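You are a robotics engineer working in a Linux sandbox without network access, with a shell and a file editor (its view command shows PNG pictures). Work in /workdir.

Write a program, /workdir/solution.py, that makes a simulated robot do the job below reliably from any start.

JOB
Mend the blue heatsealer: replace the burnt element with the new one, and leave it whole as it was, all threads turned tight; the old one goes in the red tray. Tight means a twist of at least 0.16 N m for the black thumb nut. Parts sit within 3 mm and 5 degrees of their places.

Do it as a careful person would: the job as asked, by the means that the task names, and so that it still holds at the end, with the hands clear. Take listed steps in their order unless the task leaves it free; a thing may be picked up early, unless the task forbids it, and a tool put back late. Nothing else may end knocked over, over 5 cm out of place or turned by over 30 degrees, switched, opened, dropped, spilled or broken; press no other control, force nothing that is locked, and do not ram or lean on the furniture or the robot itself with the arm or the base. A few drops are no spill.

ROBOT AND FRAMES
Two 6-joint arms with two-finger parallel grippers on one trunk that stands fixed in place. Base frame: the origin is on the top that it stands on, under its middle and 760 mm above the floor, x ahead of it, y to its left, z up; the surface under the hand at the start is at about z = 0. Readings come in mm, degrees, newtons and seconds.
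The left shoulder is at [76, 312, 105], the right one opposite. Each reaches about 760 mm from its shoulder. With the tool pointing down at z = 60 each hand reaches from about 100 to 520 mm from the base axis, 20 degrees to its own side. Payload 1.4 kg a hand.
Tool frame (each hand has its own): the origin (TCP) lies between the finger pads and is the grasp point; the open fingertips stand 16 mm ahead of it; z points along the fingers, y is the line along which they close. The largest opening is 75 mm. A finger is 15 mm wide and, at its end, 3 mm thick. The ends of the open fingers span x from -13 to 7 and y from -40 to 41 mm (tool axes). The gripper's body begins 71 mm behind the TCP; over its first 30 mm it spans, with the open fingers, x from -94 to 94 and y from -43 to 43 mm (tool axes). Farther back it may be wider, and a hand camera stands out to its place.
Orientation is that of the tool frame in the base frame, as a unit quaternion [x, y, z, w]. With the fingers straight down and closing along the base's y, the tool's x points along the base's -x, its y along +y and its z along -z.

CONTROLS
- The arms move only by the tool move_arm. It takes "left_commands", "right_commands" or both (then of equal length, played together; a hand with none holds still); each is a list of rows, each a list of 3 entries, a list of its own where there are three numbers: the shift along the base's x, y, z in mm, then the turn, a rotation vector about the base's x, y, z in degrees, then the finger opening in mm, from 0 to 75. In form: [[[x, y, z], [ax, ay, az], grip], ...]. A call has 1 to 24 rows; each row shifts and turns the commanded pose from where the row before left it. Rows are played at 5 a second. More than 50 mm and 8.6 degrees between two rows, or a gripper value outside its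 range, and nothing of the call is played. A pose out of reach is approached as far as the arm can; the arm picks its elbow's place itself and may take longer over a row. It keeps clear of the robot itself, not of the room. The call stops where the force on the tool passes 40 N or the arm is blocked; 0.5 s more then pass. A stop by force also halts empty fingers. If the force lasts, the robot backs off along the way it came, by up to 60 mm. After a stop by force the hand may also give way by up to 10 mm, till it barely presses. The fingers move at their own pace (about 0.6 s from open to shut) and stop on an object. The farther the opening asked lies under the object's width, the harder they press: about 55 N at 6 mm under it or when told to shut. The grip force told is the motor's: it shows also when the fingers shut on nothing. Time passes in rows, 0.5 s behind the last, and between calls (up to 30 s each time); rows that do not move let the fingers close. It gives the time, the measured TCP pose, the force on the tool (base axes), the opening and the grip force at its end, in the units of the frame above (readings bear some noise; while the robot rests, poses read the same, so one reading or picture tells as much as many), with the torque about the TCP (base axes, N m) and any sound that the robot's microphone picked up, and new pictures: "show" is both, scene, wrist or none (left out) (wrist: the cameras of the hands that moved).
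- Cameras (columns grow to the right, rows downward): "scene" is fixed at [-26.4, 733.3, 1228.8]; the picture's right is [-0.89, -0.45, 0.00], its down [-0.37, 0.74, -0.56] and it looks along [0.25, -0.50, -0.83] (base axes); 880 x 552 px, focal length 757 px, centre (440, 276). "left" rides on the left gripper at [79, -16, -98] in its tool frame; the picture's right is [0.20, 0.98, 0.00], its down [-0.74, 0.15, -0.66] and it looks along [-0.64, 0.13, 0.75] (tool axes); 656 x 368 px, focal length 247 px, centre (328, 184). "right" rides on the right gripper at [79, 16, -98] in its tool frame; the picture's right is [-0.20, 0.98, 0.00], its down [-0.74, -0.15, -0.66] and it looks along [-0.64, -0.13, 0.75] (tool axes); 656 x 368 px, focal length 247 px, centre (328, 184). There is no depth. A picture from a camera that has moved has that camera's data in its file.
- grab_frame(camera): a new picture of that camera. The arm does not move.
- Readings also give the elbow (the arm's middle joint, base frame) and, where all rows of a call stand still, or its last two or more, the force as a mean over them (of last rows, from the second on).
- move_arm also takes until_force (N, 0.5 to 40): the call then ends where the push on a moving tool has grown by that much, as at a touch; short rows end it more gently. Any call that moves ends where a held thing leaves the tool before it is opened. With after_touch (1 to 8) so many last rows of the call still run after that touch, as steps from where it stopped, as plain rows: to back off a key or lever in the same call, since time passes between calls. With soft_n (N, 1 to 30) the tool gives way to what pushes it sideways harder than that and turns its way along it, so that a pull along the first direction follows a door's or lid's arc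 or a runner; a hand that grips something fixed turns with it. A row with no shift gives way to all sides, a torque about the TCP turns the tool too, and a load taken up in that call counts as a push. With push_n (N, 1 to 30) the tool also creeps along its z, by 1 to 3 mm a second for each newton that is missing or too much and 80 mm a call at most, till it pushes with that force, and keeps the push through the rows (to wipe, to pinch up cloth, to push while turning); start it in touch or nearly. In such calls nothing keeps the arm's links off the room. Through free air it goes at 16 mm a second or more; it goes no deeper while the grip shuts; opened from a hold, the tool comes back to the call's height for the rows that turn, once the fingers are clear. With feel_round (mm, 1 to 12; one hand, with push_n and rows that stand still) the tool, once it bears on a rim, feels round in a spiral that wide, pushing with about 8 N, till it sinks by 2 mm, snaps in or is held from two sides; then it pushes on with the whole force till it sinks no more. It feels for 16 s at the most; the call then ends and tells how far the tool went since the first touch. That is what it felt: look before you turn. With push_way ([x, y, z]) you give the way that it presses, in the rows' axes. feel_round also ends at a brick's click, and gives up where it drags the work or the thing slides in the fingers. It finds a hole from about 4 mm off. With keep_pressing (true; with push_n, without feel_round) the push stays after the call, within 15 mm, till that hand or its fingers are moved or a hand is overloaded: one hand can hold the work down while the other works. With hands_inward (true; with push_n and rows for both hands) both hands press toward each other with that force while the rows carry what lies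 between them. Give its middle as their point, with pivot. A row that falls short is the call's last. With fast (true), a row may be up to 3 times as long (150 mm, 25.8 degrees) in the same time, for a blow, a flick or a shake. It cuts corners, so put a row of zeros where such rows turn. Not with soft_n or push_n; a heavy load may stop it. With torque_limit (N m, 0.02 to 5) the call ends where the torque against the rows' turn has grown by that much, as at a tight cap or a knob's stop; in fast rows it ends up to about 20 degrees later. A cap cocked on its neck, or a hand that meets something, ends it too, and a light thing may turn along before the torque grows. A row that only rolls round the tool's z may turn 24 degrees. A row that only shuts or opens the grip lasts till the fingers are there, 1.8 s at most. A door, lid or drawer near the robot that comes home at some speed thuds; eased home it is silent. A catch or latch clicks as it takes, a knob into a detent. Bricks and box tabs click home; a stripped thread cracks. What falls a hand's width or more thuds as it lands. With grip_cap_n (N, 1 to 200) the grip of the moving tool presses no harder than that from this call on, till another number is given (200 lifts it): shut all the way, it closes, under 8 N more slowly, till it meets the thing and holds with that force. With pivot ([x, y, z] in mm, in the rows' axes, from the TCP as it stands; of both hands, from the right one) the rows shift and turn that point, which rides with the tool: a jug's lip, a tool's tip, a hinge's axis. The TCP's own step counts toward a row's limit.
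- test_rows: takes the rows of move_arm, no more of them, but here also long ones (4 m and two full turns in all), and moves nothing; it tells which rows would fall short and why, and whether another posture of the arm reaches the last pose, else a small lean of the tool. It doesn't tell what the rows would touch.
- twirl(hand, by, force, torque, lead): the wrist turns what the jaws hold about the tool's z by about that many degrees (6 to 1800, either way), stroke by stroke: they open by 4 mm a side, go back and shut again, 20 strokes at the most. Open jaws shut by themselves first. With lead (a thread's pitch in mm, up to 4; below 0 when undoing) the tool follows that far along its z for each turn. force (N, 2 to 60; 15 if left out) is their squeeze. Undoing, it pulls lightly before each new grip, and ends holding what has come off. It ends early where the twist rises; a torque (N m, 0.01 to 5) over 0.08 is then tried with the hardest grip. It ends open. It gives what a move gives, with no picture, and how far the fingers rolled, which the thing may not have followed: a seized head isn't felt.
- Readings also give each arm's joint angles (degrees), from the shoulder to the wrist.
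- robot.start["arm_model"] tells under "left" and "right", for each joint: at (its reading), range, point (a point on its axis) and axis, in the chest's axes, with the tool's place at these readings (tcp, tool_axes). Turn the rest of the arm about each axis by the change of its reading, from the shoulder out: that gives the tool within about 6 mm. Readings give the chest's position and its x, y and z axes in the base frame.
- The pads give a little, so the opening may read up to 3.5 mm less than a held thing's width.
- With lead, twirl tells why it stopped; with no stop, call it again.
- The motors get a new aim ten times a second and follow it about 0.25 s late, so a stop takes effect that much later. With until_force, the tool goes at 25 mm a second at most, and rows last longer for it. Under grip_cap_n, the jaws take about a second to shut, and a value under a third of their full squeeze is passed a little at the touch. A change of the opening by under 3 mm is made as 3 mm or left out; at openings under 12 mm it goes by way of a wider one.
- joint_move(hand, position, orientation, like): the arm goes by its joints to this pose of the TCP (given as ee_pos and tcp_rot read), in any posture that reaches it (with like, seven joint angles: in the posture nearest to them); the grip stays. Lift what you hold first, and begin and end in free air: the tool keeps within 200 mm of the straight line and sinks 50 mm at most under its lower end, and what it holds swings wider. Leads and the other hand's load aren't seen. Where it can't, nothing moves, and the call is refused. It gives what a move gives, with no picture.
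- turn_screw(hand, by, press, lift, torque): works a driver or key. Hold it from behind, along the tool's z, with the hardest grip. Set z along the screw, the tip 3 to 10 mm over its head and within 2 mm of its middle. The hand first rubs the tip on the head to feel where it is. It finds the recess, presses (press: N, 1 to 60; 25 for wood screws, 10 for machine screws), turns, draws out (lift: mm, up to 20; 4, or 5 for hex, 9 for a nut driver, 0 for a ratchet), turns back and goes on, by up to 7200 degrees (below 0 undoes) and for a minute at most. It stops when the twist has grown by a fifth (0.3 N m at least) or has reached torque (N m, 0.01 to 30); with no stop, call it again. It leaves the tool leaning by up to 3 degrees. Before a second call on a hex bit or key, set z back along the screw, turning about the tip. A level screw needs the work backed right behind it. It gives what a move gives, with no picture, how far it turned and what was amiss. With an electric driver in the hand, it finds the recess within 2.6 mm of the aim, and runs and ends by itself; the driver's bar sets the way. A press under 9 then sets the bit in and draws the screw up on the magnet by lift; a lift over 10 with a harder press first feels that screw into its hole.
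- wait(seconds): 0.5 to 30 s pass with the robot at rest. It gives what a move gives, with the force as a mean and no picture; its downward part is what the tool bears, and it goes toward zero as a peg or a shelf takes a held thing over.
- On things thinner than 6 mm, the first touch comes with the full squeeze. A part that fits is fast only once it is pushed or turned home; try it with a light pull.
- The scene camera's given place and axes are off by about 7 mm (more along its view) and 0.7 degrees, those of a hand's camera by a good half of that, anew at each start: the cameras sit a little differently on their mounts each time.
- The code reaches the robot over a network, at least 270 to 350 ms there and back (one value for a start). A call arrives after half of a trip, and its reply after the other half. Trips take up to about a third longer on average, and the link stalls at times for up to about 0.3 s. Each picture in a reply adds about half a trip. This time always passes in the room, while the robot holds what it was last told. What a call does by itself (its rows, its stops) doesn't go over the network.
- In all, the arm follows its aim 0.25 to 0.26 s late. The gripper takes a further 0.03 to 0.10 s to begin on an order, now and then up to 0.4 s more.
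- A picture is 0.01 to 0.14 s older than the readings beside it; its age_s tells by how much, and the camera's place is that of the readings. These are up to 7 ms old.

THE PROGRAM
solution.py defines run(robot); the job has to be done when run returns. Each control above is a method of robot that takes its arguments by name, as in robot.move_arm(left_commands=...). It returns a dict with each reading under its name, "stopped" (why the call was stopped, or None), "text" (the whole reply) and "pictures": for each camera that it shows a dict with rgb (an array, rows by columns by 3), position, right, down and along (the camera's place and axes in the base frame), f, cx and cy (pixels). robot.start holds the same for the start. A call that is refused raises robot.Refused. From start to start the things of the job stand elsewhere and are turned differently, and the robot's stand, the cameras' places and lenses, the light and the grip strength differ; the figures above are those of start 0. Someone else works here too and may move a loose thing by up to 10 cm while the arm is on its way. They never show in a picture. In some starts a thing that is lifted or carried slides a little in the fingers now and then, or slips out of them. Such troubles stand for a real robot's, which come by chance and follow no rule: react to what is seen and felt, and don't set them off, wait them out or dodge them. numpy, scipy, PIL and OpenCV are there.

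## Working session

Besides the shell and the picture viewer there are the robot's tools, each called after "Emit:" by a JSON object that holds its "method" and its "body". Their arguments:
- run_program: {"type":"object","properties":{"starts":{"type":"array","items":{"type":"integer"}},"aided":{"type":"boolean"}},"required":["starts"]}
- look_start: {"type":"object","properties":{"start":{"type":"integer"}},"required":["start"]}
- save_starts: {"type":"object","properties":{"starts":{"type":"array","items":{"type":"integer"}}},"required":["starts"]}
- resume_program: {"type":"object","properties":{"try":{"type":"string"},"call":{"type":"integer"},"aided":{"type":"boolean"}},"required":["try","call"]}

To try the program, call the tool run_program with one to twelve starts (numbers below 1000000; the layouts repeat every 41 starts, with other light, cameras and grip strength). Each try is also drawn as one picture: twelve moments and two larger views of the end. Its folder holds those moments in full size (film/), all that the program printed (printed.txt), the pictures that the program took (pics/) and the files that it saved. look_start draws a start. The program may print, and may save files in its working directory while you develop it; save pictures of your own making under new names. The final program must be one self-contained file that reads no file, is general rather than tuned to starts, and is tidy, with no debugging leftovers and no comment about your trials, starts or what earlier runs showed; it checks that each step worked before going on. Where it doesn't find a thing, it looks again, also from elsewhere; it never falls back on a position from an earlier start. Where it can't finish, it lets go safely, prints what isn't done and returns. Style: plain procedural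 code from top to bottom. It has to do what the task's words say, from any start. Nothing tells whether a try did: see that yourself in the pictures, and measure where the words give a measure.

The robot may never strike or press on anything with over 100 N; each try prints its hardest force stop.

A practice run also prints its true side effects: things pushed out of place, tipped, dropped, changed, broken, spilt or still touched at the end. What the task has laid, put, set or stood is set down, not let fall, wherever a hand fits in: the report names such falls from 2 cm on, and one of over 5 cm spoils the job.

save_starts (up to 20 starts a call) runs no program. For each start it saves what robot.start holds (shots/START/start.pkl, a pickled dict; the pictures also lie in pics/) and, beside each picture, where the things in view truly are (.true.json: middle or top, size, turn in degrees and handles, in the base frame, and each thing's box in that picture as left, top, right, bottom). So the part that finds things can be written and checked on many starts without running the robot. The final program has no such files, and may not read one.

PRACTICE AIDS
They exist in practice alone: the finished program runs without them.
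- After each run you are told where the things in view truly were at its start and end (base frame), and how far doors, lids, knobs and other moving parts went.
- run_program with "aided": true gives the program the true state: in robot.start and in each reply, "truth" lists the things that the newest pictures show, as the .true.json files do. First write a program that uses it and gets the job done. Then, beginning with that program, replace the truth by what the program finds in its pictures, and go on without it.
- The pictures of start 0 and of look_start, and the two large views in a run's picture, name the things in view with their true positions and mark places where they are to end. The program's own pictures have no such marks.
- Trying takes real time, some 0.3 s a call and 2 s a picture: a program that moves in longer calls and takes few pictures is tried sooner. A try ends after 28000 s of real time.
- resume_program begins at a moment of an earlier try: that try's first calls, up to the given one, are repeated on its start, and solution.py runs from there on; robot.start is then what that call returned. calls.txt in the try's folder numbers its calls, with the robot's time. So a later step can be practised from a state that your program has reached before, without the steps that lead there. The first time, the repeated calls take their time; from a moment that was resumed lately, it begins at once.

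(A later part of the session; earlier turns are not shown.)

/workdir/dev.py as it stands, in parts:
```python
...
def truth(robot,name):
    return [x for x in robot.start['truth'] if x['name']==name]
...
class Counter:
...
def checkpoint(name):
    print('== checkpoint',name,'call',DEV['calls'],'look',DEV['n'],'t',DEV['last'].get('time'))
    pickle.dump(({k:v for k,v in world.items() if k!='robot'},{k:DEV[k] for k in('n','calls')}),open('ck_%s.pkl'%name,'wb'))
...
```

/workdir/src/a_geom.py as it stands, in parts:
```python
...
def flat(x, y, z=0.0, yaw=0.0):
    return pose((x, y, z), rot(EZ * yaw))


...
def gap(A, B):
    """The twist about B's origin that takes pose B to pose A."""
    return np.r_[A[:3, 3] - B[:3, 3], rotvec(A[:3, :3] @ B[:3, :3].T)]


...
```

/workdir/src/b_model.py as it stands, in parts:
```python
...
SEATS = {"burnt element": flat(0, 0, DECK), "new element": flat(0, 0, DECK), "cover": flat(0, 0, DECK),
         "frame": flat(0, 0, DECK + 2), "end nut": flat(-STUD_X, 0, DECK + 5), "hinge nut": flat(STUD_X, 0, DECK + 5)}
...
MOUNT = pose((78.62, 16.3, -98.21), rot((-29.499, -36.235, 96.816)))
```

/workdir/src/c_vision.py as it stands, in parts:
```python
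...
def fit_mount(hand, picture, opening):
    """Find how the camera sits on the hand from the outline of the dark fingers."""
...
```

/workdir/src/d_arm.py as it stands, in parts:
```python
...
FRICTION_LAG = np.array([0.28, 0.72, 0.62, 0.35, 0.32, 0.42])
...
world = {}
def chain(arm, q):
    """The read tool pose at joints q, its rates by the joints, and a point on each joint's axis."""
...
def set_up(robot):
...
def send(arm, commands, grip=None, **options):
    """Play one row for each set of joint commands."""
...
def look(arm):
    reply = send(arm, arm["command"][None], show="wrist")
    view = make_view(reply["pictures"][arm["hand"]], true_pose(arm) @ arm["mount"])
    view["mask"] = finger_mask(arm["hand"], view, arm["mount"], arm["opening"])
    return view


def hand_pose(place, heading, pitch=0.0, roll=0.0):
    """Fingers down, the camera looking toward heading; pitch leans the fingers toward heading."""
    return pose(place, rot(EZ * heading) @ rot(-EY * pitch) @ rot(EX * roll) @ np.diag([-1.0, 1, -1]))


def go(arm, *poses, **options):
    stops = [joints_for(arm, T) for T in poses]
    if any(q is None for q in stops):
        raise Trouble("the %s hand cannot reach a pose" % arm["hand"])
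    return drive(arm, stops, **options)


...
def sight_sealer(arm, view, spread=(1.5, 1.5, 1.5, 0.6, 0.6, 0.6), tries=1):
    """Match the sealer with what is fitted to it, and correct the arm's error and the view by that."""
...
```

```bash
cd /workdir && cat src/d_arm.py dev.py main.py; cat build.sh; cat zoom.py mont.py
```

```text
# ---------------------------------------------------------------- arms
# A hand's joints are kept as its readings give them. The true tool pose is the read one plus an
# error that is learnt from the pictures as a Gaussian process over the joints.

JOINTS = [0, 1, 3, 4, 5, 6]
FRICTION_LAG = np.array([0.28, 0.72, 0.62, 0.35, 0.32, 0.42])
JOINT_PLAY = 0.15
world = {}


def chain(arm, q):
    """The read tool pose at joints q, its rates by the joints, and a point on each joint's axis."""
    T, axes, points = pose(arm["chest"]), [], []
    for axis, point, turn in zip(arm["axes"], arm["points"], q - arm["zero"]):
        axes.append(T[:3, :3] @ axis)
        points.append(apply(T, point))
        T = T @ twist(np.r_[ORIGIN, axis * turn], point)
    T, axes, points = T @ arm["tool"], np.array(axes), np.array(points)
    return T, np.c_[np.radians(np.cross(axes, T[:3, 3] - points)), axes].T, points


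def solve(arm, T, q):
    """Joints for a read pose, regardless of their limits; None where the arm is too short."""
    for _ in range(30):
        at, rates, _ = chain(arm, q)
        miss = gap(T, at)
        if np.abs(miss).max() < 0.005:
            return q
        step = np.linalg.solve(rates.T @ rates + 1e-4 * np.eye(6), rates.T @ miss)
        q = q + step * min(1.0, 25 / np.abs(step).max())
    return None


def error_terms(arm, q, play):
    T, rates, _ = chain(arm, q)
    lever = np.radians(np.cross(np.eye(3), T[:3, 3] - arm["foot"])).T
    foot = np.block([[10 * np.eye(3), 1.2 * lever], [np.zeros((3, 3)), 1.2 * np.eye(3)]])
    tool = np.kron(np.diag([0.7, 0.3]), T[:3, :3])
    basis = np.c_[2 * rates, 0.015 * rates * (q - (30 * np.sign(q[0]), 20, 80, 70, 90, 0)), 0.1 * rates * play, foot, tool]
    return {"q": q, "pose": T, "rates": rates, "basis": basis, "travel": arm["travel"] + np.abs(q - arm["q"])}


def error_kernel(a, b):
    joint = (0.12 ** 2 * np.exp(-((a["q"] - b["q"]) ** 2).sum() / 1800)
             + 0.08 ** 2 * np.exp(-np.abs(a["travel"] - b["travel"])))
    return a["basis"] @ b["basis"].T + (a["rates"] * joint) @ b["rates"].T


def arm_error(arm, q):
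    terms = error_terms(arm, q, np.clip(arm["play"] + (q - arm["q"]) / JOINT_PLAY, -1, 1))
    return sum((error_kernel(terms, seen) @ seen["weight"] for seen in arm["seen"]), np.zeros(6)), terms


def true_pose(arm, q=None):
    error, terms = arm_error(arm, arm["q"] if q is None else q)
    return twist(error, terms["pose"][:3, 3]) @ terms["pose"]


def learn(arm, T, cov):
    """Take in that the tool truly is at pose T now."""
    new = error_terms(arm, arm["q"], arm["play"])
    new.update(error=gap(T, new["pose"]), noise=cov + np.diag([0.1] * 3 + [0.05] * 3) ** 2)
    seen = arm["seen"] = arm["seen"][:8] + arm["seen"][8:][-40:] + [new]
    K = np.block([[error_kernel(a, b) + (a["noise"] if a is b else 0) for b in seen] for a in seen])
    for one, weight in zip(seen, np.linalg.solve(K, np.concatenate([s["error"] for s in seen])).reshape(-1, 6)):
        one["weight"] = weight


def joints_for(arm, T, margin=1.5, rounds=3):
    """Joint readings at which the tool truly is at pose T; None if that is out of reach."""
    offset = T[:2, 3] - arm["foot"][:2]
    q = np.array([np.degrees(np.arctan2(offset[1], offset[0])) * arm["axes"][0][2], 25, 80, 70, 90, 0])
    q = solve(arm, T, q)
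    for _ in range(rounds):
        if q is None:
            return None
        error = arm_error(arm, q)[0]
        q = solve(arm, pose(T[:3, 3] - error[:3], rot(-error[3:]) @ T[:3, :3]), q)
    if q is None or (q < arm["range"][:, 0] + margin).any() or (q > arm["range"][:, 1] - margin).any():
        return None
    return q


def take_readings(reply):
    for arm in world["arms"].values():
        hand = arm["hand"]
        T = pose(reply[hand + "_ee_pos"], Rotation.from_quat(reply[hand + "_tcp_rot"]).as_matrix())
        q = solve(arm, T, np.array(reply[hand + "_joint angles"])[JOINTS])
        step = q - arm.get("q", q)
        arm.update(q=q, opening=reply[hand + "_opening"], force=np.array(reply[hand + "_contact_force"]),
                   torque=np.array(reply[hand + "_torque"]), squeeze=reply[hand + "_grip_force"],
                   play=np.clip(arm["play"] + step / JOINT_PLAY, -1, 1), travel=arm["travel"] + np.abs(step))


def set_up(robot):
    world.clear()
    world.update(robot=robot, arms={}, poses={}, fitted=[])
    for hand in ("left", "right"):
        model, chest = robot.start["arm_model"][hand], np.array(robot.start["chest position"])
        axes, points = unit(np.array(model["axis"])[JOINTS]), np.array(model["point"])[JOINTS]
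        tool = pose(model["tcp"], Rotation.from_matrix(np.array(model["tool_axes"]).T).as_matrix())
        world["arms"][hand] = {
            "hand": hand, "chest": chest, "axes": axes, "points": points, "tool": tool, "foot": chest + points[0],
            "zero": np.array(model["at"])[JOINTS], "range": np.array(model["range"])[JOINTS], "seen": [],
            "play": np.zeros(6), "travel": np.zeros(6), "sag": np.zeros(6), "mount": mount_pose(hand, np.zeros(6)),
            "grip": 75.0, "held": None}
    take_readings(robot.start)
    for arm in world["arms"].values():
        arm["command"] = arm["q"]


def send(arm, commands, grip=None, **options):
    """Play one row for each set of joint commands."""
    arm["grip"] = arm["grip"] if grip is None else float(grip)
    commands = np.clip(commands, arm["range"][:, 0] + 0.6, arm["range"][:, 1] - 0.6)
    for first in range(0, len(commands), 24):
        poses = [chain(arm, q)[0] for q in [arm["command"], *commands[first:first + 24]]]
        steps = [gap(b, a) for a, b in zip(poses, poses[1:])]
        rows = [[step[:3].tolist(), step[3:].tolist(), arm["grip"]] for step in steps]
        reply = world["robot"].move_arm(**{arm["hand"] + "_commands": rows}, **options)
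        take_readings(reply)
        arm["command"] = commands[first:first + 24][-1]
        if reply["stopped"] or "out of reach" in reply["text"]:
            arm["command"] = arm["q"]
            break
    return reply


def drive(arm, stops, pace=30.0, free=True, **options):
    """Go through the joint stops, each joint's command leading by what its friction holds it back."""
    commands, q, lag = [], arm["q"], arm["command"] - arm["q"]
    for stop in stops:
        way = stop - q
        lead = arm["sag"] + np.sign(way) * FRICTION_LAG
        lag = np.where(np.abs(way) > 0.04, lead, lag)
        start, last = q, commands[-1] if commands else arm["command"]
        move = chain(arm, (q + stop) / 2)[1] @ (stop + lag - last)
        count = int(1 + max(np.linalg.norm(move[:3]) / pace, np.linalg.norm(move[3:]) / min(6.5, pace / 3)))
        commands += [start + way * k / count + lag for k in range(1, count + 1)]
        q = stop
    before = stops[-2] if len(stops) > 1 else arm["q"]
    reply = send(arm, np.array(commands), **options)
    if free and not reply["stopped"]:
        moved = arm["q"] - before
        sag = arm["command"] - arm["q"] - np.sign(way) * FRICTION_LAG
        arm["sag"] = np.where(np.abs(way) > 0.04, np.clip(sag, -1, 1), arm["sag"])
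    return reply


def look(arm):
    reply = send(arm, arm["command"][None], show="wrist")
    view = make_view(reply["pictures"][arm["hand"]], true_pose(arm) @ arm["mount"])
    view["mask"] = finger_mask(arm["hand"], view, arm["mount"], arm["opening"])
    return view


def hand_pose(place, heading, pitch=0.0, roll=0.0):
    """Fingers down, the camera looking toward heading; pitch leans the fingers toward heading."""
    return pose(place, rot(EZ * heading) @ rot(-EY * pitch) @ rot(EX * roll) @ np.diag([-1.0, 1, -1]))


def go(arm, *poses, **options):
    stops = [joints_for(arm, T) for T in poses]
    if any(q is None for q in stops):
        raise Trouble("the %s hand cannot reach a pose" % arm["hand"])
    return drive(arm, stops, **options)


def items_of(names):
    return [(SHAPES[name], world["poses"][name]) for name in names]


def sight_sealer(arm, view, spread=(1.5, 1.5, 1.5, 0.6, 0.6, 0.6), tries=1):
    """Match the sealer with what is fitted to it, and correct the arm's error and the view by that."""
    tool = true_pose(arm)
    found = fit(view, items_of(["sealer"] + world["fitted"]), tool[:3, 3], spread, tries=tries)
    if found["share"] > 0.6:
        learn(arm, inv(found["move"]) @ tool, found["cov"])
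        view["pose"] = true_pose(arm) @ arm["mount"]
    return found


# ======== development only
import pickle, time, os
np.set_printoptions(suppress=True, precision=2, linewidth=170)
DEV={'n':0,'calls':0,'log':[]}
def truth(robot,name):
    return [x for x in robot.start['truth'] if x['name']==name]
def overlay(view,items,others=(),tag=''):
    z=cv2.resize(view['rgb'][...,::-1],None,fx=2,fy=2,interpolation=cv2.INTER_CUBIC)
    for k,it in enumerate(items):
        P,n=visible_edges(view,[it],[i for i in items if i is not it]+list(others))
        for p in project(view,P): cv2.circle(z,tuple(((p+.5)*2).astype(int)),1,[(0,255,0),(0,0,255),(255,255,0),(255,0,255)][k%4],-1)
    cv2.putText(z,tag,(5,725),0,.6,(0,255,255),2)
    return z
_look=look
def look(arm):
    v=_look(arm);DEV['n']+=1;v['n']=DEV['n']
    os.makedirs('looks',exist_ok=True)
    pickle.dump(dict(png=cv2.imencode('.png',v['rgb'])[1],pose=v['pose'],f=v['f'],hand=arm['hand'],mount=arm['mount'],opening=arm['opening'],q=arm['q'],play=arm['play'],read=chain(arm,arm['q'])[0],
       poses=dict(world['poses']),fitted=list(world['fitted']),held=arm['held'],call=DEV['calls']),open('looks/%03d.pkl'%v['n'],'wb'))
    return v
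class Counter:
    def __init__(s,robot): s.r=robot;s.start=robot.start;s.Refused=robot.Refused
    def __getattr__(s,k):
        f=getattr(s.r,k)
        def g(*a,**kw):
            DEV['calls']+=1;r=f(*a,**kw);DEV['last']=r
            if r.get('stopped'): print('   [call %d %s stopped: %s]'%(DEV['calls'],k,r['stopped']))
            return r
        return g
def checkpoint(name):
    print('== checkpoint',name,'call',DEV['calls'],'look',DEV['n'],'t',DEV['last'].get('time'))
    pickle.dump(({k:v for k,v in world.items() if k!='robot'},{k:DEV[k] for k in('n','calls')}),open('ck_%s.pkl'%name,'wb'))
def restore(robot,fn):
    w,d=pickle.load(open(fn,'rb'));world.clear();world.update(w,robot=robot);DEV.update(d)
def run(robot):
    robot=Counter(robot);set_up(robot);arm=world['arms']['right']
    c=truth(robot,'clamp frame')[0]['centre'];S=flat(c[0],c[1],0,90)
    world['poses']['sealer']=S;world['fitted']=['burnt element','cover','frame','end nut','hinge nut']
    for n in world['fitted']: world['poses'][n]=S@SEATS[n]
    go(arm,hand_pose((300,-280,160),0,10),hand_pose((c[0]-90,c[1]-60,170),10,15))
    v=look(arm);arm['mount'],sh=fit_mount('right',dict(rgb=v['rgb'],f=v['f'],cx=328,cy=184),arm['opening']);print('mount',gap(arm['mount'],MOUNT),sh)
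    v=look(arm);f=sight_sealer(arm,v,(6,6,6,2.5,2.5,2.5),3);print(f['twist'],f['share'])
    for T in [S@hand_pose((-100,0,130),0,15),S@hand_pose((-114,0,120),-60,5),S@hand_pose((-40,0,110),0,20)]:
        go(arm,T);v=look(arm);f=sight_sealer(arm,v,(3,3,3,1,1,1));print(f['twist'],f['share'])
    rng=np.random.default_rng(0)
    T0=S@hand_pose((-45,0,105),0,20)
    for k in range(8):
        T=twist(rng.normal(size=6)*[2,2,2,.3,.3,.3],T0[:3,3])@T0
        print('target',k)
        for it in range(5):
            q=joints_for(arm,T);e0=q-arm['q'];drive(arm,[q])
            print('   want',e0,'left',q-arm['q'],'miss',gap(true_pose(arm),T),'sag',arm['sag'])
        v=look(arm);f=sight_sealer(arm,v);print('  vis',f['twist'],round(f['share'],2),np.sqrt(np.diag(f['cov'])))
    for k in range(8):
        T=twist(rng.normal(size=6)*[2,2,2,.3,.3,.3],T0[:3,3])@T0
        q=joints_for(arm,T);n=[8,16][k%2]
        amp=np.linspace(2.5,.3,n)*(-1)**np.arange(n)
        send(arm,np.array([q+a*FRICTION_LAG for a in amp]+[q]))
        print('dither',n,'left',q-arm['q'],'miss',gap(chain(arm,arm['q'])[0],chain(arm,q)[0]))
        v=look(arm);f=sight_sealer(arm,v);print('  vis',f['twist'],round(f['share'],2))
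cat src/*.py dev.py main.py > solution.py
import sys,cv2,numpy as np
def zoom(img,x0,y0,x1,y1,s,grid=10):
    c=cv2.resize(img[y0:y1,x0:x1],None,fx=s,fy=s,interpolation=cv2.INTER_CUBIC)
    if grid:
        for x in range((x0//grid+1)*grid,x1,grid):
            X=int((x-x0)*s); cv2.line(c,(X,0),(X,6),(0,255,0),1)
            if x%(2*grid)==0: cv2.putText(c,str(x),(X-12,18),0,0.4,(0,255,0),1)
        for y in range((y0//grid+1)*grid,y1,grid):
            Y=int((y-y0)*s); cv2.line(c,(0,Y),(6,Y),(0,255,0),1)
            if y%(2*grid)==0: cv2.putText(c,str(y),(8,Y+4),0,0.4,(0,255,0),1)
    return c
def tile(ims,cols):
    w=max(i.shape[1] for i in ims);h=max(i.shape[0] for i in ims)
    W=np.zeros((h*((len(ims)+cols-1)//cols),w*cols,3),np.uint8)
    for k,i in enumerate(ims): W[(k//cols)*h:(k//cols)*h+i.shape[0],(k%cols)*w:(k%cols)*w+i.shape[1]]=i
    return W
if __name__=='__main__':
    a=sys.argv[1:];cols=int(a[0]);s=float(a[1]);ims=[]
    for t in a[2:]:
        f,b=t.split(':');ims.append(zoom(cv2.imread(f),*map(int,b.split(',')),s))
    cv2.imwrite('v/a.png',tile(ims,cols))
import sys
from PIL import Image, ImageDraw
def mont(files,out,cols=2,scale=1,crop=None):
    ims=[Image.open(f).convert('RGB') for f in files]
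    if crop: ims=[i.crop(crop) for i in ims]
    ims=[i.resize((int(i.width*scale),int(i.height*scale)),Image.LANCZOS) for i in ims]
    w=max(i.width for i in ims);h=max(i.height for i in ims)
    W=Image.new('RGB',(w*cols,h*((len(ims)+cols-1)//cols)))
    for k,i in enumerate(ims):
        ImageDraw.Draw(i).text((3,3),files[k].split('/')[-1],fill=(0,255,0))
        W.paste(i,((k%cols)*w,(k//cols)*h))
    W.save(out)
if __name__=='__main__':
    a=sys.argv[1:]
    cols=int(a[0]);scale=float(a[1]);crop=None
    a=a[2:]
    if ',' in a[0] and not a[0].endswith('png'): crop=tuple(map(int,a[0].split(',')));a=a[1:]
    mont(a,'v/a.png',cols,scale,crop)
```

```bash
cd /workdir && ls runs runs/005_start8 && cat runs/005_start8/printed.txt | head -90; cat runs/005_start8/calls.txt | head -20
```

```text
runs:
003_start0
004_start8
004_start9
005_start8

runs/005_start8:
calls.txt
film
film.png
looks
pics
printed.txt
solution.py
mount [-3.87 -0.82  1.83  0.1  -0.12 -0.28] 0.9036144578313253
[-2.05  8.6   4.95  3.09 -1.35 -0.91] 0.9445255474452555
[ 1.01 -3.42 -1.33  0.11  0.11 -0.48] 0.9262734584450402
[-1.07 -1.47 -0.4  -0.35 -0.22 -0.29] 0.9393939393939394
[-1.31  1.32  0.49  0.08 -0.11  0.15] 0.926948051948052
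target 0
   want [-0.74 -0.55  1.42 -1.32 -0.45 -0.89] left [-0.21  0.09 -0.12  0.15 -0.07  0.16] miss [-0.36  0.86 -0.05  0.   -0.2   0.34] sag [-0.12  0.09 -0.24  0.04 -0.28  0.08]
   want [-0.21  0.1  -0.12  0.15 -0.07  0.18] left [ 0.17 -0.27  0.3  -0.14  0.08 -0.41] miss [ 0.78 -0.22 -0.06  0.01  0.26 -0.52] sag [ 0.05 -0.19  0.06 -0.09 -0.21 -0.32]
   want [ 0.4  -0.28  0.3  -0.14  0.1  -0.43] left [-0.06 -0.17  0.14  0.17 -0.07  0.09] miss [ 1.13  0.86 -0.17  0.03 -0.19  0.13] sag [-0.01 -0.35  0.2   0.08 -0.27 -0.23]
   want [-0.26 -0.17  0.14  0.17 -0.06  0.1 ] left [ 0.14  0.34 -0.3  -0.25  0.26  0.02] miss [-2.06 -1.21  0.44  0.09  0.29 -0.05] sag [ 0.13 -0.01 -0.1  -0.17 -0.01 -0.21]
   want [ 0.27  0.36 -0.3  -0.25  0.3   0.02] left [-0.18 -0.19  0.09  0.21 -0.19 -0.08] miss [ 0.99  0.73 -0.6  -0.1  -0.17  0.01] sag [-0.04 -0.2  -0.01  0.04 -0.2  -0.21]
  vis [-0.37  0.43 -0.38  0.05 -0.15 -0.1 ] 0.95 [0.15 0.15 0.19 0.07 0.19 0.04]
target 1
   want [ 0.2   0.37 -0.   -0.21  0.23  0.39] left [0.07 0.15 0.06 0.42 0.3  0.35] miss [ 1.78  1.5   1.44  0.58 -0.51  0.32] sag [ 0.02 -0.05 -0.01  0.45  0.1   0.13]
   want [0.03 0.15 0.07 0.42 0.3  0.34] left [-0.17 -0.43  0.18 -0.58 -0.15 -0.3 ] miss [-1.82 -0.67 -1.88 -0.58  0.73 -0.2 ] sag [ 0.02 -0.48  0.17 -0.13 -0.06 -0.17]
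   want [-0.37 -0.48  0.18 -0.58 -0.16 -0.46] left [-0.13  0.19 -0.31  0.2  -0.17  0.22] miss [-0.31 -0.3  -0.39 -0.09 -0.22  0.26] sag [-0.1  -0.29 -0.14  0.07 -0.23  0.04]
   want [-0.13  0.21 -0.32  0.2  -0.18  0.35] left [ 0.04 -0.05  0.25 -0.3  -0.04 -0.21] miss [-0.1  -0.36  0.81 -0.08  0.14 -0.25] sag [-0.06 -0.35  0.11 -0.23 -0.27 -0.16]
   want [ 0.12 -0.06  0.26 -0.31 -0.03 -0.34] left [-0.28  0.24 -0.18  0.36  0.14  0.39] miss [ 0.3   1.27  0.47  0.3  -0.4   0.52] sag [-0.34 -0.11 -0.07  0.13 -0.27  0.23]
  vis [-0.16 -0.05  0.17  0.01 -0.15 -0.07] 0.93 [0.14 0.15 0.18 0.07 0.19 0.04]
target 2
   want [ 0.2  -1.47  1.94 -0.3   0.08  0.87] left [ 0.18  0.18 -0.08 -0.02  0.02 -0.12] miss [ 0.01 -0.97  0.62  0.06 -0.02 -0.27] sag [-0.15  0.07 -0.15  0.1  -0.25  0.1 ]
   want [ 0.18  0.22 -0.08 -0.03  0.02 -0.23] left [ 0.26 -0.07 -0.01  0.24  0.19 -0.01] miss [ 1.11  0.12 -0.2   0.25 -0.05 -0.15] sag [ 0.11  0.01 -0.16  0.1  -0.25  0.1 ]
   want [ 0.26 -0.07 -0.01  0.24  0.2  -0.01] left [-0.21  0.08  0.31 -0.   -0.15  0.19] miss [ 0.76  1.38  1.72  0.08 -0.43  0.33] sag [-0.1   0.09 -0.16  0.1  -0.39  0.1 ]
   want [-0.44  0.08  0.31 -0.   -0.15  0.25] left [ 0.17 -0.06 -0.12  0.05  0.48 -0.04] miss [-0.52  0.16 -0.72  0.32  0.36 -0.09] sag [ 0.07  0.02 -0.29  0.1   0.09  0.05]
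   want [ 0.4  -0.06 -0.13  0.05  0.49 -0.04] left [-0.01 -0.09  0.14 -0.38  0.   -0.27] miss [-1.06 -0.52  0.07 -0.18  0.35 -0.23] sag [ 0.06 -0.06 -0.15 -0.28  0.09  0.05]
  vis [ 0.03 -0.22  0.45  0.02  0.03  0.04] 0.99 [0.13 0.15 0.2  0.07 0.18 0.04]
target 3
   want [-0.7   0.86 -1.46  0.09 -0.66 -0.95] left [-0.2   0.29 -0.15  0.18 -0.25 -0.05] miss [-0.29  0.36  0.87 -0.05 -0.36  0.1 ] sag [-0.14  0.22 -0.29 -0.1  -0.17 -0.  ]
   want [-0.2   0.29 -0.15  0.18 -0.25 -0.05] left [ 0.21 -0.63  0.41 -0.1   0.06  0.17] miss [ 2.01 -0.16 -1.52 -0.12  0.23 -0.04] sag [ 0.08 -0.4   0.12 -0.2  -0.11  0.17]
   want [ 0.44 -0.65  0.42 -0.12  0.05  0.27] left [ 0.02  0.36 -0.43  0.51 -0.14 -0.26] miss [ 0.19 -0.4   0.1   0.11 -0.33 -0.27] sag [ 0.1  -0.05 -0.31  0.3  -0.25 -0.08]
   want [-0.05  0.39 -0.44  0.52 -0.14 -0.34] left [ 0.25  0.05  0.1  -0.23  0.32  0.07] miss [-0.57  0.02  0.76  0.22  0.2   0.03] sag [ 0.35  0.   -0.21  0.07  0.06 -0.01]
   want [ 0.25  0.05  0.1  -0.28  0.33  0.11] left [-0.21 -0.42  0.18  0.05 -0.13 -0.03] miss [ 0.61  0.81 -1.56 -0.22  0.11  0.09] sag [ 0.14 -0.42 -0.04  0.12 -0.07 -0.04]
  vis [-0.32 -0.03 -0.53 -0.09 -0.05  0.04] 0.94 [0.14 0.15 0.18 0.07 0.19 0.04]
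target 4
   want [-0.44  0.02 -0.06  0.43  0.43 -0.25] left [-0.03 -0.28  0.26 -0.46  0.03  0.26] miss [-0.65 -0.22 -0.58 -0.24  0.35  0.28] sag [ 0.11 -0.42  0.23 -0.34 -0.04  0.23]
   want [-0.03 -0.33  0.25 -0.5   0.03  0.37] left [ 0.06  0.07  0.03  0.07  0.03 -0.08] miss [ 0.47  0.05  0.59  0.12 -0.11 -0.12] sag [ 0.11 -0.35  0.26 -0.27 -0.04  0.15]
   want [ 0.15  0.08  0.03  0.08  0.03 -0.11] left [-0.18  0.23 -0.66 -0.09 -0.03  0.18] miss [-2.82 -1.71 -2.04 -0.31  0.39  0.14] sag [-0.07 -0.12  0.26 -0.35 -0.04  0.33]
   want [-0.23  0.25 -0.68 -0.09 -0.03  0.18] left [ 0.07 -0.18 -0.3   0.38 -0.11 -0.5 ] miss [ 0.11 -0.25 -2.25 -0.14  0.18 -0.47] sag [-0.01 -0.29 -0.04  0.03 -0.04 -0.17]
   want [ 0.07 -0.2  -0.3   0.41 -0.12 -0.56] left [ 0.07  0.28  0.28 -0.36  0.2   0.35] miss [-0.19  0.23  2.72  0.24 -0.19  0.34] sag [ 0.06 -0.02  0.24 -0.33  0.16  0.18]
  vis [ 0.14  0.13  0.23  0.1  -0.05  0.03] 0.91 [0.16 0.17 0.2  0.08 0.2  0.04]
target 5
   want [-0.05 -0.61  1.03 -0.36 -0.35  0.56] left [-0.06  0.02  0.15  0.29 -0.52 -0.4 ] miss [ 2.09 -0.16  0.85 -0.16 -0.51 -0.46] sag [-0.    0.    0.4  -0.04 -0.36 -0.23]
   want [-0.06  0.02  0.16  0.32 -0.51 -0.51] left [-0.08  0.19 -0.6   0.03 -0.14  0.14] miss [-1.89 -1.73 -1.89 -0.33  0.2   0.11] sag [-0.08  0.   -0.21 -0.01 -0.51 -0.09]
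   want [-0.08  0.23 -0.62  0.03 -0.14  0.22] left [ 0.23 -0.32  0.35 -0.06  0.46  0.24] miss [1.11 0.99 0.07 0.38 0.21 0.05] sag [ 0.15 -0.32  0.14 -0.01 -0.05  0.15]
   want [ 0.42 -0.36  0.36 -0.07  0.51  0.26] left [-0.07 -0.02  0.13 -0.06  0.02 -0.27] miss [-0.15  0.54  0.44  0.04  0.05 -0.16] sag [ 0.08 -0.34  0.27 -0.07 -0.03 -0.12]
   want [-0.3  -0.02  0.13 -0.06  0.02 -0.37] left [-0.05  0.3  -0.38  0.44 -0.08 -0.16] miss [-0.01 -0.08 -0.    0.12 -0.28 -0.11] sag [ 0.03 -0.34 -0.12  0.37 -0.03 -0.28]
  vis [ 0.24 -0.27 -0.11 -0.04 -0.01 -0.13] 0.98 [0.14 0.17 0.2  0.07 0.19 0.04]
target 6
   want [-0.18  0.02 -0.44  0.39 -0.16 -0.54] left [-0.02  0.13  0.07 -0.36 -0.06  0.11] miss [-0.95 -0.65  0.89 -0.13  0.07  0.12] sag [ 0.   -0.34 -0.04  0.   -0.09 -0.17]
   want [-0.02  0.15  0.08 -0.39 -0.07  0.18] left [ 0.07  0.1  -0.05  0.24  0.04  0.1 ] miss [ 0.92  0.15  0.34  0.17 -0.24 -0.  ] sag [ 0.   -0.25 -0.1   0.25 -0.05 -0.07]
   want [ 0.24  0.1  -0.05  0.27  0.04  0.1 ] left [-0.08 -0.32  0.22 -0.48 -0.01 -0.07] miss [-0.76 -0.75 -0.82 -0.31  0.47 -0.07] sag [-0.08 -0.56  0.12 -0.23 -0.06 -0.13]
   want [-0.11 -0.34  0.22 -0.5  -0.01 -0.07] left [ 0.02  0.47 -0.24  0.48 -0.34  0.21] miss [ 1.55 -0.46  1.63  0.12 -0.83  0.04] sag [-0.07 -0.09 -0.12  0.25 -0.06  0.08]
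   want [ 0.02  0.52 -0.25  0.52 -0.38  0.22] left [ 0.18 -0.26  0.44 -0.52 -0.06 -0.05] miss [ 0.08 -0.55  0.43 -0.23  0.27 -0.1 ] sag [-0.07 -0.35  0.32 -0.27 -0.12  0.03]
  vis [ 0.09  0.07 -0.1   0.02  0.03  0.05] 0.96 [0.16 0.16 0.2  0.08 0.19 0.04]
target 7
   want [-0.02  1.61 -1.63  0.71 -0.08 -0.39] left [ 0.02  0.06 -0.45  0.63  0.12  0.04] miss [ 0.43  0.5  -1.55  0.22 -0.14  0.04] sag [-0.07 -0.29 -0.13  0.36 -0.    0.07]
   want [ 0.09  0.06 -0.45  0.63  0.16  0.06] left [-0.17 -0.13  0.28 -0.16 -0.21 -0.11] miss [ 0.74 -0.15  0.52 -0.16 -0.07 -0.1 ] sag [-0.24 -0.41  0.15  0.2  -0.21 -0.05]
   want [-0.17 -0.15  0.29 -0.18 -0.23 -0.11] left [ 0.12  0.13 -0.15  0.08  0.14  0.27] miss [-0.18 -0.1  -0.03  0.12 -0.05  0.21] sag [-0.12 -0.28  0.    0.27 -0.07  0.23]
   want [ 0.15  0.13 -0.15  0.08  0.16  0.35] left [-0.25  0.01  0.01 -0.2  -0.32 -0.44] miss [-0.75 -0.76 -0.07 -0.34  0.13 -0.39] sag [-0.37 -0.27  0.01  0.07 -0.38 -0.22]
   want [-0.35  0.01  0.01 -0.2  -0.35 -0.54] left [ 0.17 -0.22  0.2   0.03  0.15  0.37] miss [ 1.48  0.1  -0.13  0.15 -0.07  0.21] sag [-0.2  -0.27  0.01  0.1  -0.23  0.16]
  vis [ 0.14 -0.3  -0.41 -0.02 -0.05 -0.06] 0.96 [0.15 0.16 0.19 0.08 0.19 0.04]
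dither 8 left [ 0.09 -0.17 -0.09  0.12 -0.    0.04] miss [ 0.46 -0.42 -1.38 -0.08  0.1  -0.06]
  vis [-0.14 -0.12  0.03  0.02 -0.11  0.08] 0.93
Traceback (most recent call last):
  File "solution.py", line 626, in run
    send(arm,np.array([q+a*FRICTION_LAG for a in amp]+[q]))
    ~~~~^^^^^^^^^^^^^^^^^^^^^^^^^^^^^^^^^^^^^^^^^^^^^^^^^^^
  File "solution.py", line 506, in send
    reply = world["robot"].move_arm(**{arm["hand"] + "_commands": rows}, **options)
  File "solution.py", line 594, in g
    DEV['calls']+=1;r=f(*a,**kw);DEV['last']=r
                      ~^^^^^^^^^
Refused: row 2 steps farther than a row can; nothing moved
1 2.8 s move_arm
2 3.9 s move_arm
3 5.3 s move_arm
4 9.6 s move_arm
5 10.7 s move_arm
6 14.1 s move_arm
7 15.3 s move_arm
8 18.6 s move_arm
9 19.7 s move_arm
10 21.2 s move_arm
11 22.4 s move_arm
12 23.4 s move_arm
13 24.6 s move_arm
14 25.7 s move_arm
15 26.8 s move_arm
16 28.3 s move_arm
17 29.4 s move_arm
18 30.5 s move_arm
19 31.6 s move_arm
20 32.7 s move_arm
```

View /workdir/runs/005_start8/film.png

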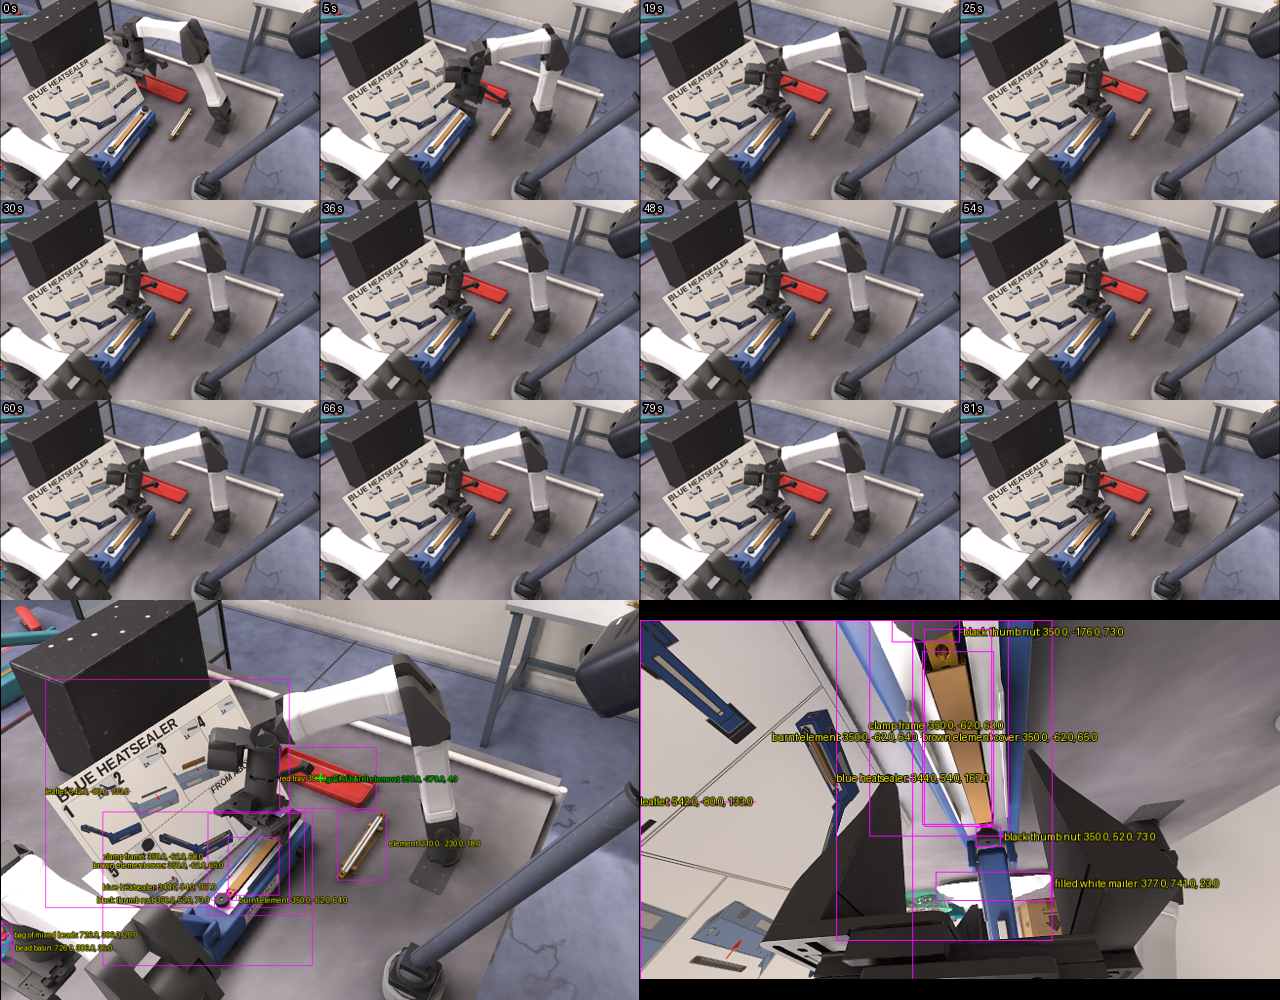

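```bash
cd /workdir && cat > main.py <<'EOF'
def run(robot):
    robot=Counter(robot);set_up(robot);arm=world['arms']['right']
    c=truth(robot,'clamp frame')[0]['centre'];S=flat(c[0],c[1],0,90)
    world['poses']['sealer']=S;world['fitted']=['burnt element','cover','frame','end nut','hinge nut']
    for n in world['fitted']: world['poses'][n]=S@SEATS[n]
    go(arm,hand_pose((300,-280,160),0,10),hand_pose((c[0]-90,c[1]-60,170),10,15))
    v=look(arm);arm['mount'],sh=fit_mount('right',dict(rgb=v['rgb'],f=v['f'],cx=328,cy=184),arm['opening']);print('mount',gap(arm['mount'],MOUNT),sh)
    v=look(arm);f=sight_sealer(arm,v,(6,6,6,2.5,2.5,2.5),3);print(f['twist'],f['share'])
    for T in [S@hand_pose((-100,0,130),0,15),S@hand_pose((-114,0,120),-60,5),S@hand_pose((-40,0,120),0,20)]:
        go(arm,T);v=look(arm);f=sight_sealer(arm,v,(3,3,3,1,1,1));print(f['twist'],f['share'])
    checkpoint('a')
    q0=arm['q'].copy();sg=np.array([1,1,-1,1,1,1.])
    log=[]
    for a in list(np.arange(0,2.6,.125))+list(np.arange(2.5,-2.6,-.125))+list(np.arange(-2.5,1.1,.125)):
        send(arm,[q0+a*sg*FRICTION_LAG]);log.append(np.r_[a,(arm['q']-q0)*sg/FRICTION_LAG,arm['force']])
    np.savetxt('hyst.txt',log,fmt='%6.2f')
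    rng=np.random.default_rng(0);log=[]
    for k in range(30):
        q=q0+rng.normal(size=6)*.3;n=[6,10,16][k%3]
        amp=np.linspace(1.6,.6,n)*(-1)**np.arange(n)
        send(arm,np.array([q+a*FRICTION_LAG*sg for a in amp]+[q]))
        log.append(np.r_[n,q-arm['q'],gap(chain(arm,arm['q'])[0],chain(arm,q)[0])])
    np.savetxt('dither.txt',log,fmt='%6.2f')
EOF
sh build.sh
```

```text
(no output)
```

Emit:
{"method": "run_program", "body": {"starts": [8], "aided": true}}

```text
start 8: the program ran to its end; ended at 219 s after 130 calls; force stops 0; side effects: none; picture: runs/006_start8/film.png
truly, at the start (base frame, mm): element middle [210.0, -230.0, 18.0], turned -90.0 degrees; brown element cover middle [350.0, -62.0, 65.0], turned -90.0 degrees; clamp frame middle [350.0, -62.0, 68.0], turned -90.0 degrees; black thumb nut middle [350.0, 52.0, 73.0], turned -90.0 degrees; black thumb nut middle [350.0, -176.0, 73.0], turned -90.0 degrees; burnt element middle [350.0, -62.0, 64.0], turned -90.0 degrees; scrap tray top [390.0, -370.0, 4.0], turned 0.0 degrees; red tray middle [390.0, -370.0, 11.0], turned 0.0 degrees; leaflet middle [542.0, -80.0, 133.0], turned -97.0 degrees; blue heatsealer middle [344.0, 54.0, 167.0], turned -90.0 degrees; bead basin middle [726.0, 306.0, 36.0], turned -84.0 degrees; bag of mixed beads middle [726.0, 306.0, 20.0], turned 90.0 degrees; bag of mixed beads middle [737.0, 324.0, 55.0], turned 140.0 degrees; cream flask middle [722.0, 472.0, 73.0], turned 90.0 degrees; filled white mailer middle [377.0, 741.0, 23.0], turned 90.0 degrees
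truly, at the end (base frame, mm): element middle [210.0, -230.0, 18.0], turned -90.0 degrees; brown element cover middle [350.0, -62.0, 65.0], turned -90.0 degrees; clamp frame middle [350.0, -62.0, 68.0], turned -90.0 degrees; black thumb nut middle [350.0, 52.0, 73.0], turned -90.0 degrees; burnt element middle [350.0, -62.0, 64.0], turned -90.0 degrees; scrap tray top [390.0, -370.0, 4.0], turned 0.0 degrees; blue heatsealer middle [344.0, 54.0, 167.0], turned -90.0 degrees; leaflet middle [542.0, -80.0, 133.0], turned -97.0 degrees; red tray middle [390.0, -370.0, 11.0], turned 0.0 degrees; bead basin middle [726.0, 306.0, 36.0], turned -84.0 degrees; bag of mixed beads middle [726.0, 306.0, 20.0], turned 90.0 degrees; bag of mixed beads middle [737.0, 324.0, 55.0], turned 140.0 degrees; cream flask middle [722.0, 472.0, 73.0], turned 90.0 degrees; filled white mailer middle [377.0, 741.0, 23.0], turned 90.0 degrees
mount [-3.87 -0.82  1.83  0.1  -0.12 -0.28] 0.9036144578313253
[-2.05  8.6   4.95  3.09 -1.35 -0.91] 0.9445255474452555
[ 0.75 -3.59 -1.15  0.01  0.06 -0.56] 0.9117647058823529
[-0.96 -1.36 -0.61 -0.35 -0.19 -0.19] 0.9526462395543176
[-0.98  1.92  0.39  0.23  0.02  0.31] 0.9188741721854304
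== checkpoint a call 9 look 5 t 19.7
```

```bash
cd /workdir && cat runs/006_start8/hyst.txt; cat runs/006_start8/dither.txt
```

```text
  0.00  -0.10  -0.09  -0.22  -0.33   0.39   0.31   0.40   0.80  -0.30
  0.12  -0.10  -0.09  -0.22  -0.33   0.39   0.31   0.30  -0.70   0.60
  0.25  -0.10  -0.09  -0.22  -0.33   0.39   0.31   0.10   0.20   0.50
  0.38   0.09   0.06  -0.03   0.07   0.43  -0.01  -1.20  -1.20  -0.60
  0.50   0.09   0.06  -0.03   0.07   0.43  -0.01   0.00   0.20   0.20
  0.62   0.21   0.05  -0.20   0.09   0.58   0.21  -1.50  -0.30  -0.60
  0.75   0.01   0.15  -0.11   0.47   0.26   0.05   0.30  -0.60   0.30
  0.88   0.03   0.19  -0.05   0.49   0.26   0.06  -0.90  -0.40  -0.20
  1.00   0.03   0.19  -0.02   0.55   0.26   0.06  -0.50  -1.10  -0.80
  1.12   0.08   0.21   0.00   0.54   0.27   0.09  -0.30  -0.20   0.50
  1.25   0.07   0.74   0.29   1.02   0.11  -0.04  -1.30  -0.60  -0.10
  1.38   0.26   0.75   0.31   0.98   0.15   0.09  -0.40  -0.50  -0.60
  1.50   0.31   0.77   0.36   1.03   0.16   0.13  -0.90  -1.30  -0.50
  1.62   0.33   0.81   0.42   1.04   0.16   0.14  -0.70  -0.20  -0.50
  1.75   0.33   0.81   0.46   1.11   0.16   0.14  -0.30  -0.50  -0.90
  1.88   1.12   1.12   0.69   1.07   1.32   1.52  -0.70   0.30  -0.10
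  2.00   1.37   1.12   0.68   1.01   1.30   1.50  -0.30  -0.10  -0.70
  2.12   1.55   1.14   0.59   0.77   1.34   1.62  -0.80   0.10  -0.70
  2.25   1.57   1.18   0.65   0.79   1.34   1.64  -0.20  -1.00   0.40
  2.38   1.58   1.48   0.86   1.24   1.19   1.76  -0.90  -1.80  -1.10
  2.50   1.69   1.73   1.28   1.45   1.21   1.83  -0.70  -0.10  -0.30
  2.50   1.70   1.73   1.32   1.59   1.15   1.44  -0.40   0.80  -0.90
  2.38   1.75   1.74   1.34   1.58   1.16   1.48  -0.20  -0.60  -0.60
  2.25   1.72   1.77   1.41   1.66   1.15   1.46  -0.30  -1.00   0.00
  2.12   1.77   1.79   1.43   1.66   1.16   1.49  -1.40  -0.10   0.00
  2.00   1.67   1.64   1.28   1.26   1.49   1.85  -0.80   0.20   0.00
  1.88   1.67   1.64   1.28   1.26   1.49   1.85  -0.50  -0.40   0.00
  1.75   1.57   1.61   1.28   1.34   1.47   1.78   0.10   0.30   0.00
  1.62   1.54   1.64   1.32   1.36   1.46   1.75  -0.10  -0.10  -0.40
  1.50   1.32   1.65   1.37   1.48   1.42   1.61   0.20  -0.80  -0.50
  1.38   1.32   1.65   1.37   1.48   1.42   1.61  -0.30  -0.30   1.00
  1.25   1.51   1.66   1.42   0.78   1.69   1.80   0.40   0.70   0.20
  1.12   1.51   1.66   1.42   0.78   1.69   1.81   0.50   0.50   1.00
  1.00   1.51   1.66   1.42   0.78   1.69   1.81   0.20   1.10   0.70
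  0.88   1.49   1.62   1.37   0.76   1.68   1.79  -0.60   0.30   0.40
  0.75   1.13   1.53   1.25   0.58   1.49   1.20   0.80   0.80   1.30
  0.62   1.01   1.63   1.45   1.09   1.53   1.07   0.50   0.80   0.30
  0.50   1.05   1.60   1.41   1.07   1.53   1.09   0.60   0.70   0.10
  0.38   0.85   1.64   1.46   1.19   1.15   0.98   0.70   0.30   0.10
  0.25   0.80   1.62   1.44   1.19   1.14   0.95   0.20   0.30  -0.30
  0.12   0.75   1.62   1.45   1.16   1.47   0.89   0.60   0.80   0.00
  0.00   0.75   1.62   1.48   1.23   1.47   0.89   0.50  -0.10   0.60
 -0.12   0.31   0.94   0.91   0.33   0.20  -0.10   1.10   0.20  -0.30
 -0.25   0.26   0.88   0.79   0.19   0.18   0.08  -0.30   0.00   0.30
 -0.38   0.22   0.56   0.36   0.10   0.52  -0.18   0.80   0.10  -0.10
 -0.50   0.21   0.69   0.57   0.53   0.58  -0.24  -0.50   0.70   0.50
 -0.62   0.16   0.68   0.55   0.54   0.57  -0.27   0.40   0.70   0.80
 -0.75   0.20   0.65   0.51   0.52   0.58  -0.25   0.30   1.30   1.50
 -0.88  -0.38   0.61   0.47   0.34   0.40  -0.59   0.30  -0.50   0.30
 -1.00  -0.25  -0.01  -0.10  -0.42   0.17  -0.54   1.00   0.70   0.30
 -1.12  -0.96  -0.23  -0.43  -0.77   0.02  -0.58   1.70  -0.10  -0.10
 -1.25  -0.96  -0.23  -0.47  -0.83   0.02  -0.58   1.60   0.10  -0.20
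 -1.38  -1.01  -0.25  -0.49  -0.82   0.01  -0.61   1.30   1.20   0.70
 -1.50  -1.01  -0.25  -0.49  -0.82   0.01  -0.61   0.50   0.50   0.40
 -1.62  -1.55  -0.37  -0.60  -1.10   0.24  -0.56   0.70  -0.20  -0.90
 -1.75  -1.57  -0.86  -0.78  -1.17  -0.51  -1.38   0.30   0.30   0.00
 -1.88  -1.63  -0.88  -0.69  -0.97  -0.52  -1.41   1.10  -0.20   0.70
 -2.00  -1.63  -0.88  -0.69  -0.97  -0.52  -1.41   0.00   1.60   1.00
 -2.12  -1.65  -0.92  -0.78  -1.04  -0.52  -1.43   0.30   0.80   0.80
 -2.25  -1.74  -1.30  -1.23  -1.02  -0.54  -1.49   1.00   1.10   0.20
 -2.38  -1.74  -1.30  -1.26  -1.09  -0.54  -1.49   0.70   0.30   0.50
 -2.50  -2.31  -1.41  -1.36  -1.22  -0.73  -1.83   0.20   1.10   0.00
 -2.50  -2.31  -1.41  -1.36  -1.22  -0.73  -1.83   0.00   1.20   0.90
 -2.38  -2.37  -1.43  -1.38  -1.21  -0.74  -1.87   0.30   1.60  -0.10
 -2.25  -2.15  -1.31  -1.19  -0.85  -0.63  -1.77  -0.50   0.80  -0.50
 -2.12  -2.29  -1.31  -1.23  -0.88  -0.66  -1.87   0.80   0.50  -0.10
 -2.00  -2.16  -1.37  -1.34  -1.32  -0.70  -1.72   0.80   1.60   0.30
 -1.88  -2.21  -1.38  -1.36  -1.31  -0.71  -1.76   1.10   0.50   0.50
 -1.75  -2.18  -1.41  -1.40  -1.32  -0.70  -1.74   0.90   0.70   0.10
 -1.62  -2.09  -1.42  -1.45  -1.42  -0.68  -1.68   1.00   0.90   0.00
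 -1.50  -2.09  -1.42  -1.45  -1.42  -0.68  -1.68   0.60  -0.20   0.40
 -1.38  -1.56  -1.16  -1.15  -0.90  -0.44  -1.42   0.30  -0.60  -0.20
 -1.25  -1.51  -1.15  -1.13  -0.91  -0.43  -1.39   0.50  -0.30  -0.80
 -1.12  -1.65  -1.15  -1.17  -0.94  -0.46  -1.48  -1.30  -0.10   0.60
 -1.00  -1.37  -1.14  -1.16  -0.93  -0.46  -1.69  -0.80  -0.20   0.30
 -0.88  -1.31  -1.13  -1.11  -0.88  -0.45  -1.65  -0.60  -0.30   0.40
 -0.75  -1.31  -1.13  -1.11  -0.88  -0.45  -1.65  -0.30  -0.10   0.10
 -0.62  -1.35  -1.10  -1.10  -0.17  -0.67  -1.75  -1.70  -0.40  -1.40
 -0.50  -1.38  -1.08  -1.02  -0.09  -0.68  -1.77   0.50  -0.30  -0.70
 -0.38  -1.28  -1.05  -1.13  -0.37  -0.65  -1.70  -0.40   0.10  -0.40
 -0.25  -1.28  -1.05  -1.10  -0.30  -0.66  -1.70  -0.60  -0.30  -0.30
 -0.12  -1.26  -1.01  -1.04  -0.29  -0.65  -1.69  -1.80   0.70   0.50
  0.00  -1.20  -0.99  -1.02  -0.30  -0.64  -1.65  -0.50   0.10  -0.90
  0.12  -1.17  -0.55  -0.77  -0.22  -0.65  -0.72  -0.30   0.10  -1.00
  0.25  -1.12  -0.53  -0.71  -0.16  -0.64  -0.69  -1.30  -0.20  -0.70
  0.38  -0.63  -0.41  -0.56   0.07  -0.48  -0.41   0.00  -1.10  -0.60
  0.50  -0.58  -0.39  -0.54   0.06  -0.47  -0.37  -1.40  -0.50  -0.50
  0.62  -0.56  -0.35  -0.48   0.07  -0.46  -0.36  -0.90  -0.10  -0.30
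  0.75  -0.01   0.18  -0.11   0.50   0.19  -0.37  -1.10  -1.60  -0.20
  0.88   0.16   0.26  -0.07   0.36   0.23  -0.25  -1.40  -1.20  -0.10
  1.00   0.16   0.27  -0.03   0.43   0.23  -0.25   0.00  -0.90  -0.20
  6.00   0.05  -0.22   0.01   0.09   0.13   0.14   0.49   0.32  -1.10   0.05   0.12   0.10
 10.00   0.09  -0.05  -0.25   0.24  -0.07  -0.01   0.42  -0.62  -1.38  -0.08   0.01  -0.12
 16.00  -0.09  -0.18   0.02  -0.18   0.05   0.19  -0.75   0.24  -1.04  -0.14   0.24   0.27
  6.00   0.24   0.25  -0.24   0.26   0.08   0.09   0.79  -1.03   0.39   0.20  -0.21  -0.14
 10.00   0.19  -0.01  -0.33   0.08   0.04   0.18  -0.15  -1.44  -1.66  -0.12   0.17  -0.02
 16.00  -0.16  -0.11  -0.12  -0.06  -0.12   0.07  -0.95   0.16  -1.29  -0.25   0.16   0.21
  6.00  -0.13   0.07  -0.17   0.13  -0.19   0.18  -0.17   0.09  -0.41  -0.14  -0.20   0.26
 10.00   0.13  -0.01  -0.14  -0.08   0.12   0.18  -0.36  -0.84  -0.77  -0.03   0.19   0.06
 16.00   0.12   0.01  -0.19   0.17  -0.01  -0.03   0.35  -0.67  -0.78  -0.01   0.01  -0.15
  6.00  -0.16  -0.16  -0.17   0.23  -0.18  -0.07  -0.06   0.51  -1.66  -0.20   0.02   0.05
 10.00   0.01  -0.23  -0.03  -0.01   0.09   0.20  -0.06   0.10  -1.49  -0.08   0.21   0.19
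 16.00   0.16   0.20  -0.36   0.04  -0.06   0.07  -0.47  -1.70  -0.63  -0.11   0.04  -0.11
  6.00   0.06  -0.35   0.12   0.09   0.06   0.03   0.99   0.36  -1.33  -0.03   0.14  -0.02
 10.00   0.03   0.09  -0.34   0.16   0.05   0.00  -0.65  -0.45  -1.08  -0.01   0.10  -0.01
 16.00   0.03  -0.17  -0.07  -0.03   0.05   0.22  -0.12  -0.21  -1.29  -0.10   0.17   0.19
  6.00   0.13   0.01  -0.29  -0.03  -0.03  -0.05  -0.67  -1.45  -1.41  -0.19   0.26  -0.19
 10.00   0.22  -0.16  -0.41   0.05   0.03   0.24  -0.31  -1.78  -2.96  -0.26   0.36   0.01
 16.00   0.14   0.03  -0.17   0.01  -0.02   0.05  -0.03  -1.10  -0.65  -0.08   0.08  -0.10
  6.00  -0.17   0.26  -0.39  -0.05  -0.14  -0.14  -2.11  -0.47  -0.48  -0.20   0.13   0.01
 10.00   0.21   0.06  -0.18   0.15   0.00   0.03   0.64  -1.13  -0.49   0.01  -0.03  -0.18
 16.00   0.21   0.26  -0.34  -0.00   0.01   0.06  -0.49  -1.85  -0.19  -0.03   0.05  -0.16
  6.00   0.01   0.09  -0.41  -0.10  -0.01   0.15  -1.67  -1.20  -1.58  -0.23   0.29   0.13
 10.00   0.28   0.19  -0.39   0.16  -0.00   0.03   0.15  -1.98  -0.73  -0.02   0.02  -0.26
 16.00   0.03   0.03  -0.28   0.02   0.06   0.25  -0.75  -0.59  -1.16  -0.07   0.13   0.21
  6.00   0.23  -0.25  -0.61  -0.14   0.04   0.14  -1.71  -2.70  -4.57  -0.50   0.81  -0.09
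 10.00   0.01   0.00  -0.21  -0.12  -0.03  -0.02  -1.10  -0.88  -1.13  -0.20   0.27  -0.04
 16.00   0.21   0.10  -0.28  -0.09   0.01  -0.00  -0.62  -1.89  -0.89  -0.13   0.24  -0.21
  6.00   0.07   0.11   0.12  -0.19  -0.09  -0.06   0.07  -0.73   1.09  -0.06  -0.06  -0.14
 10.00   0.17   0.43  -0.31  -0.13   0.06  -0.08  -1.20  -1.80   0.87   0.04   0.07  -0.24
 16.00   0.02   0.28  -0.43  -0.23  -0.04  -0.02  -2.29  -1.73  -0.67  -0.24   0.30  -0.05
```

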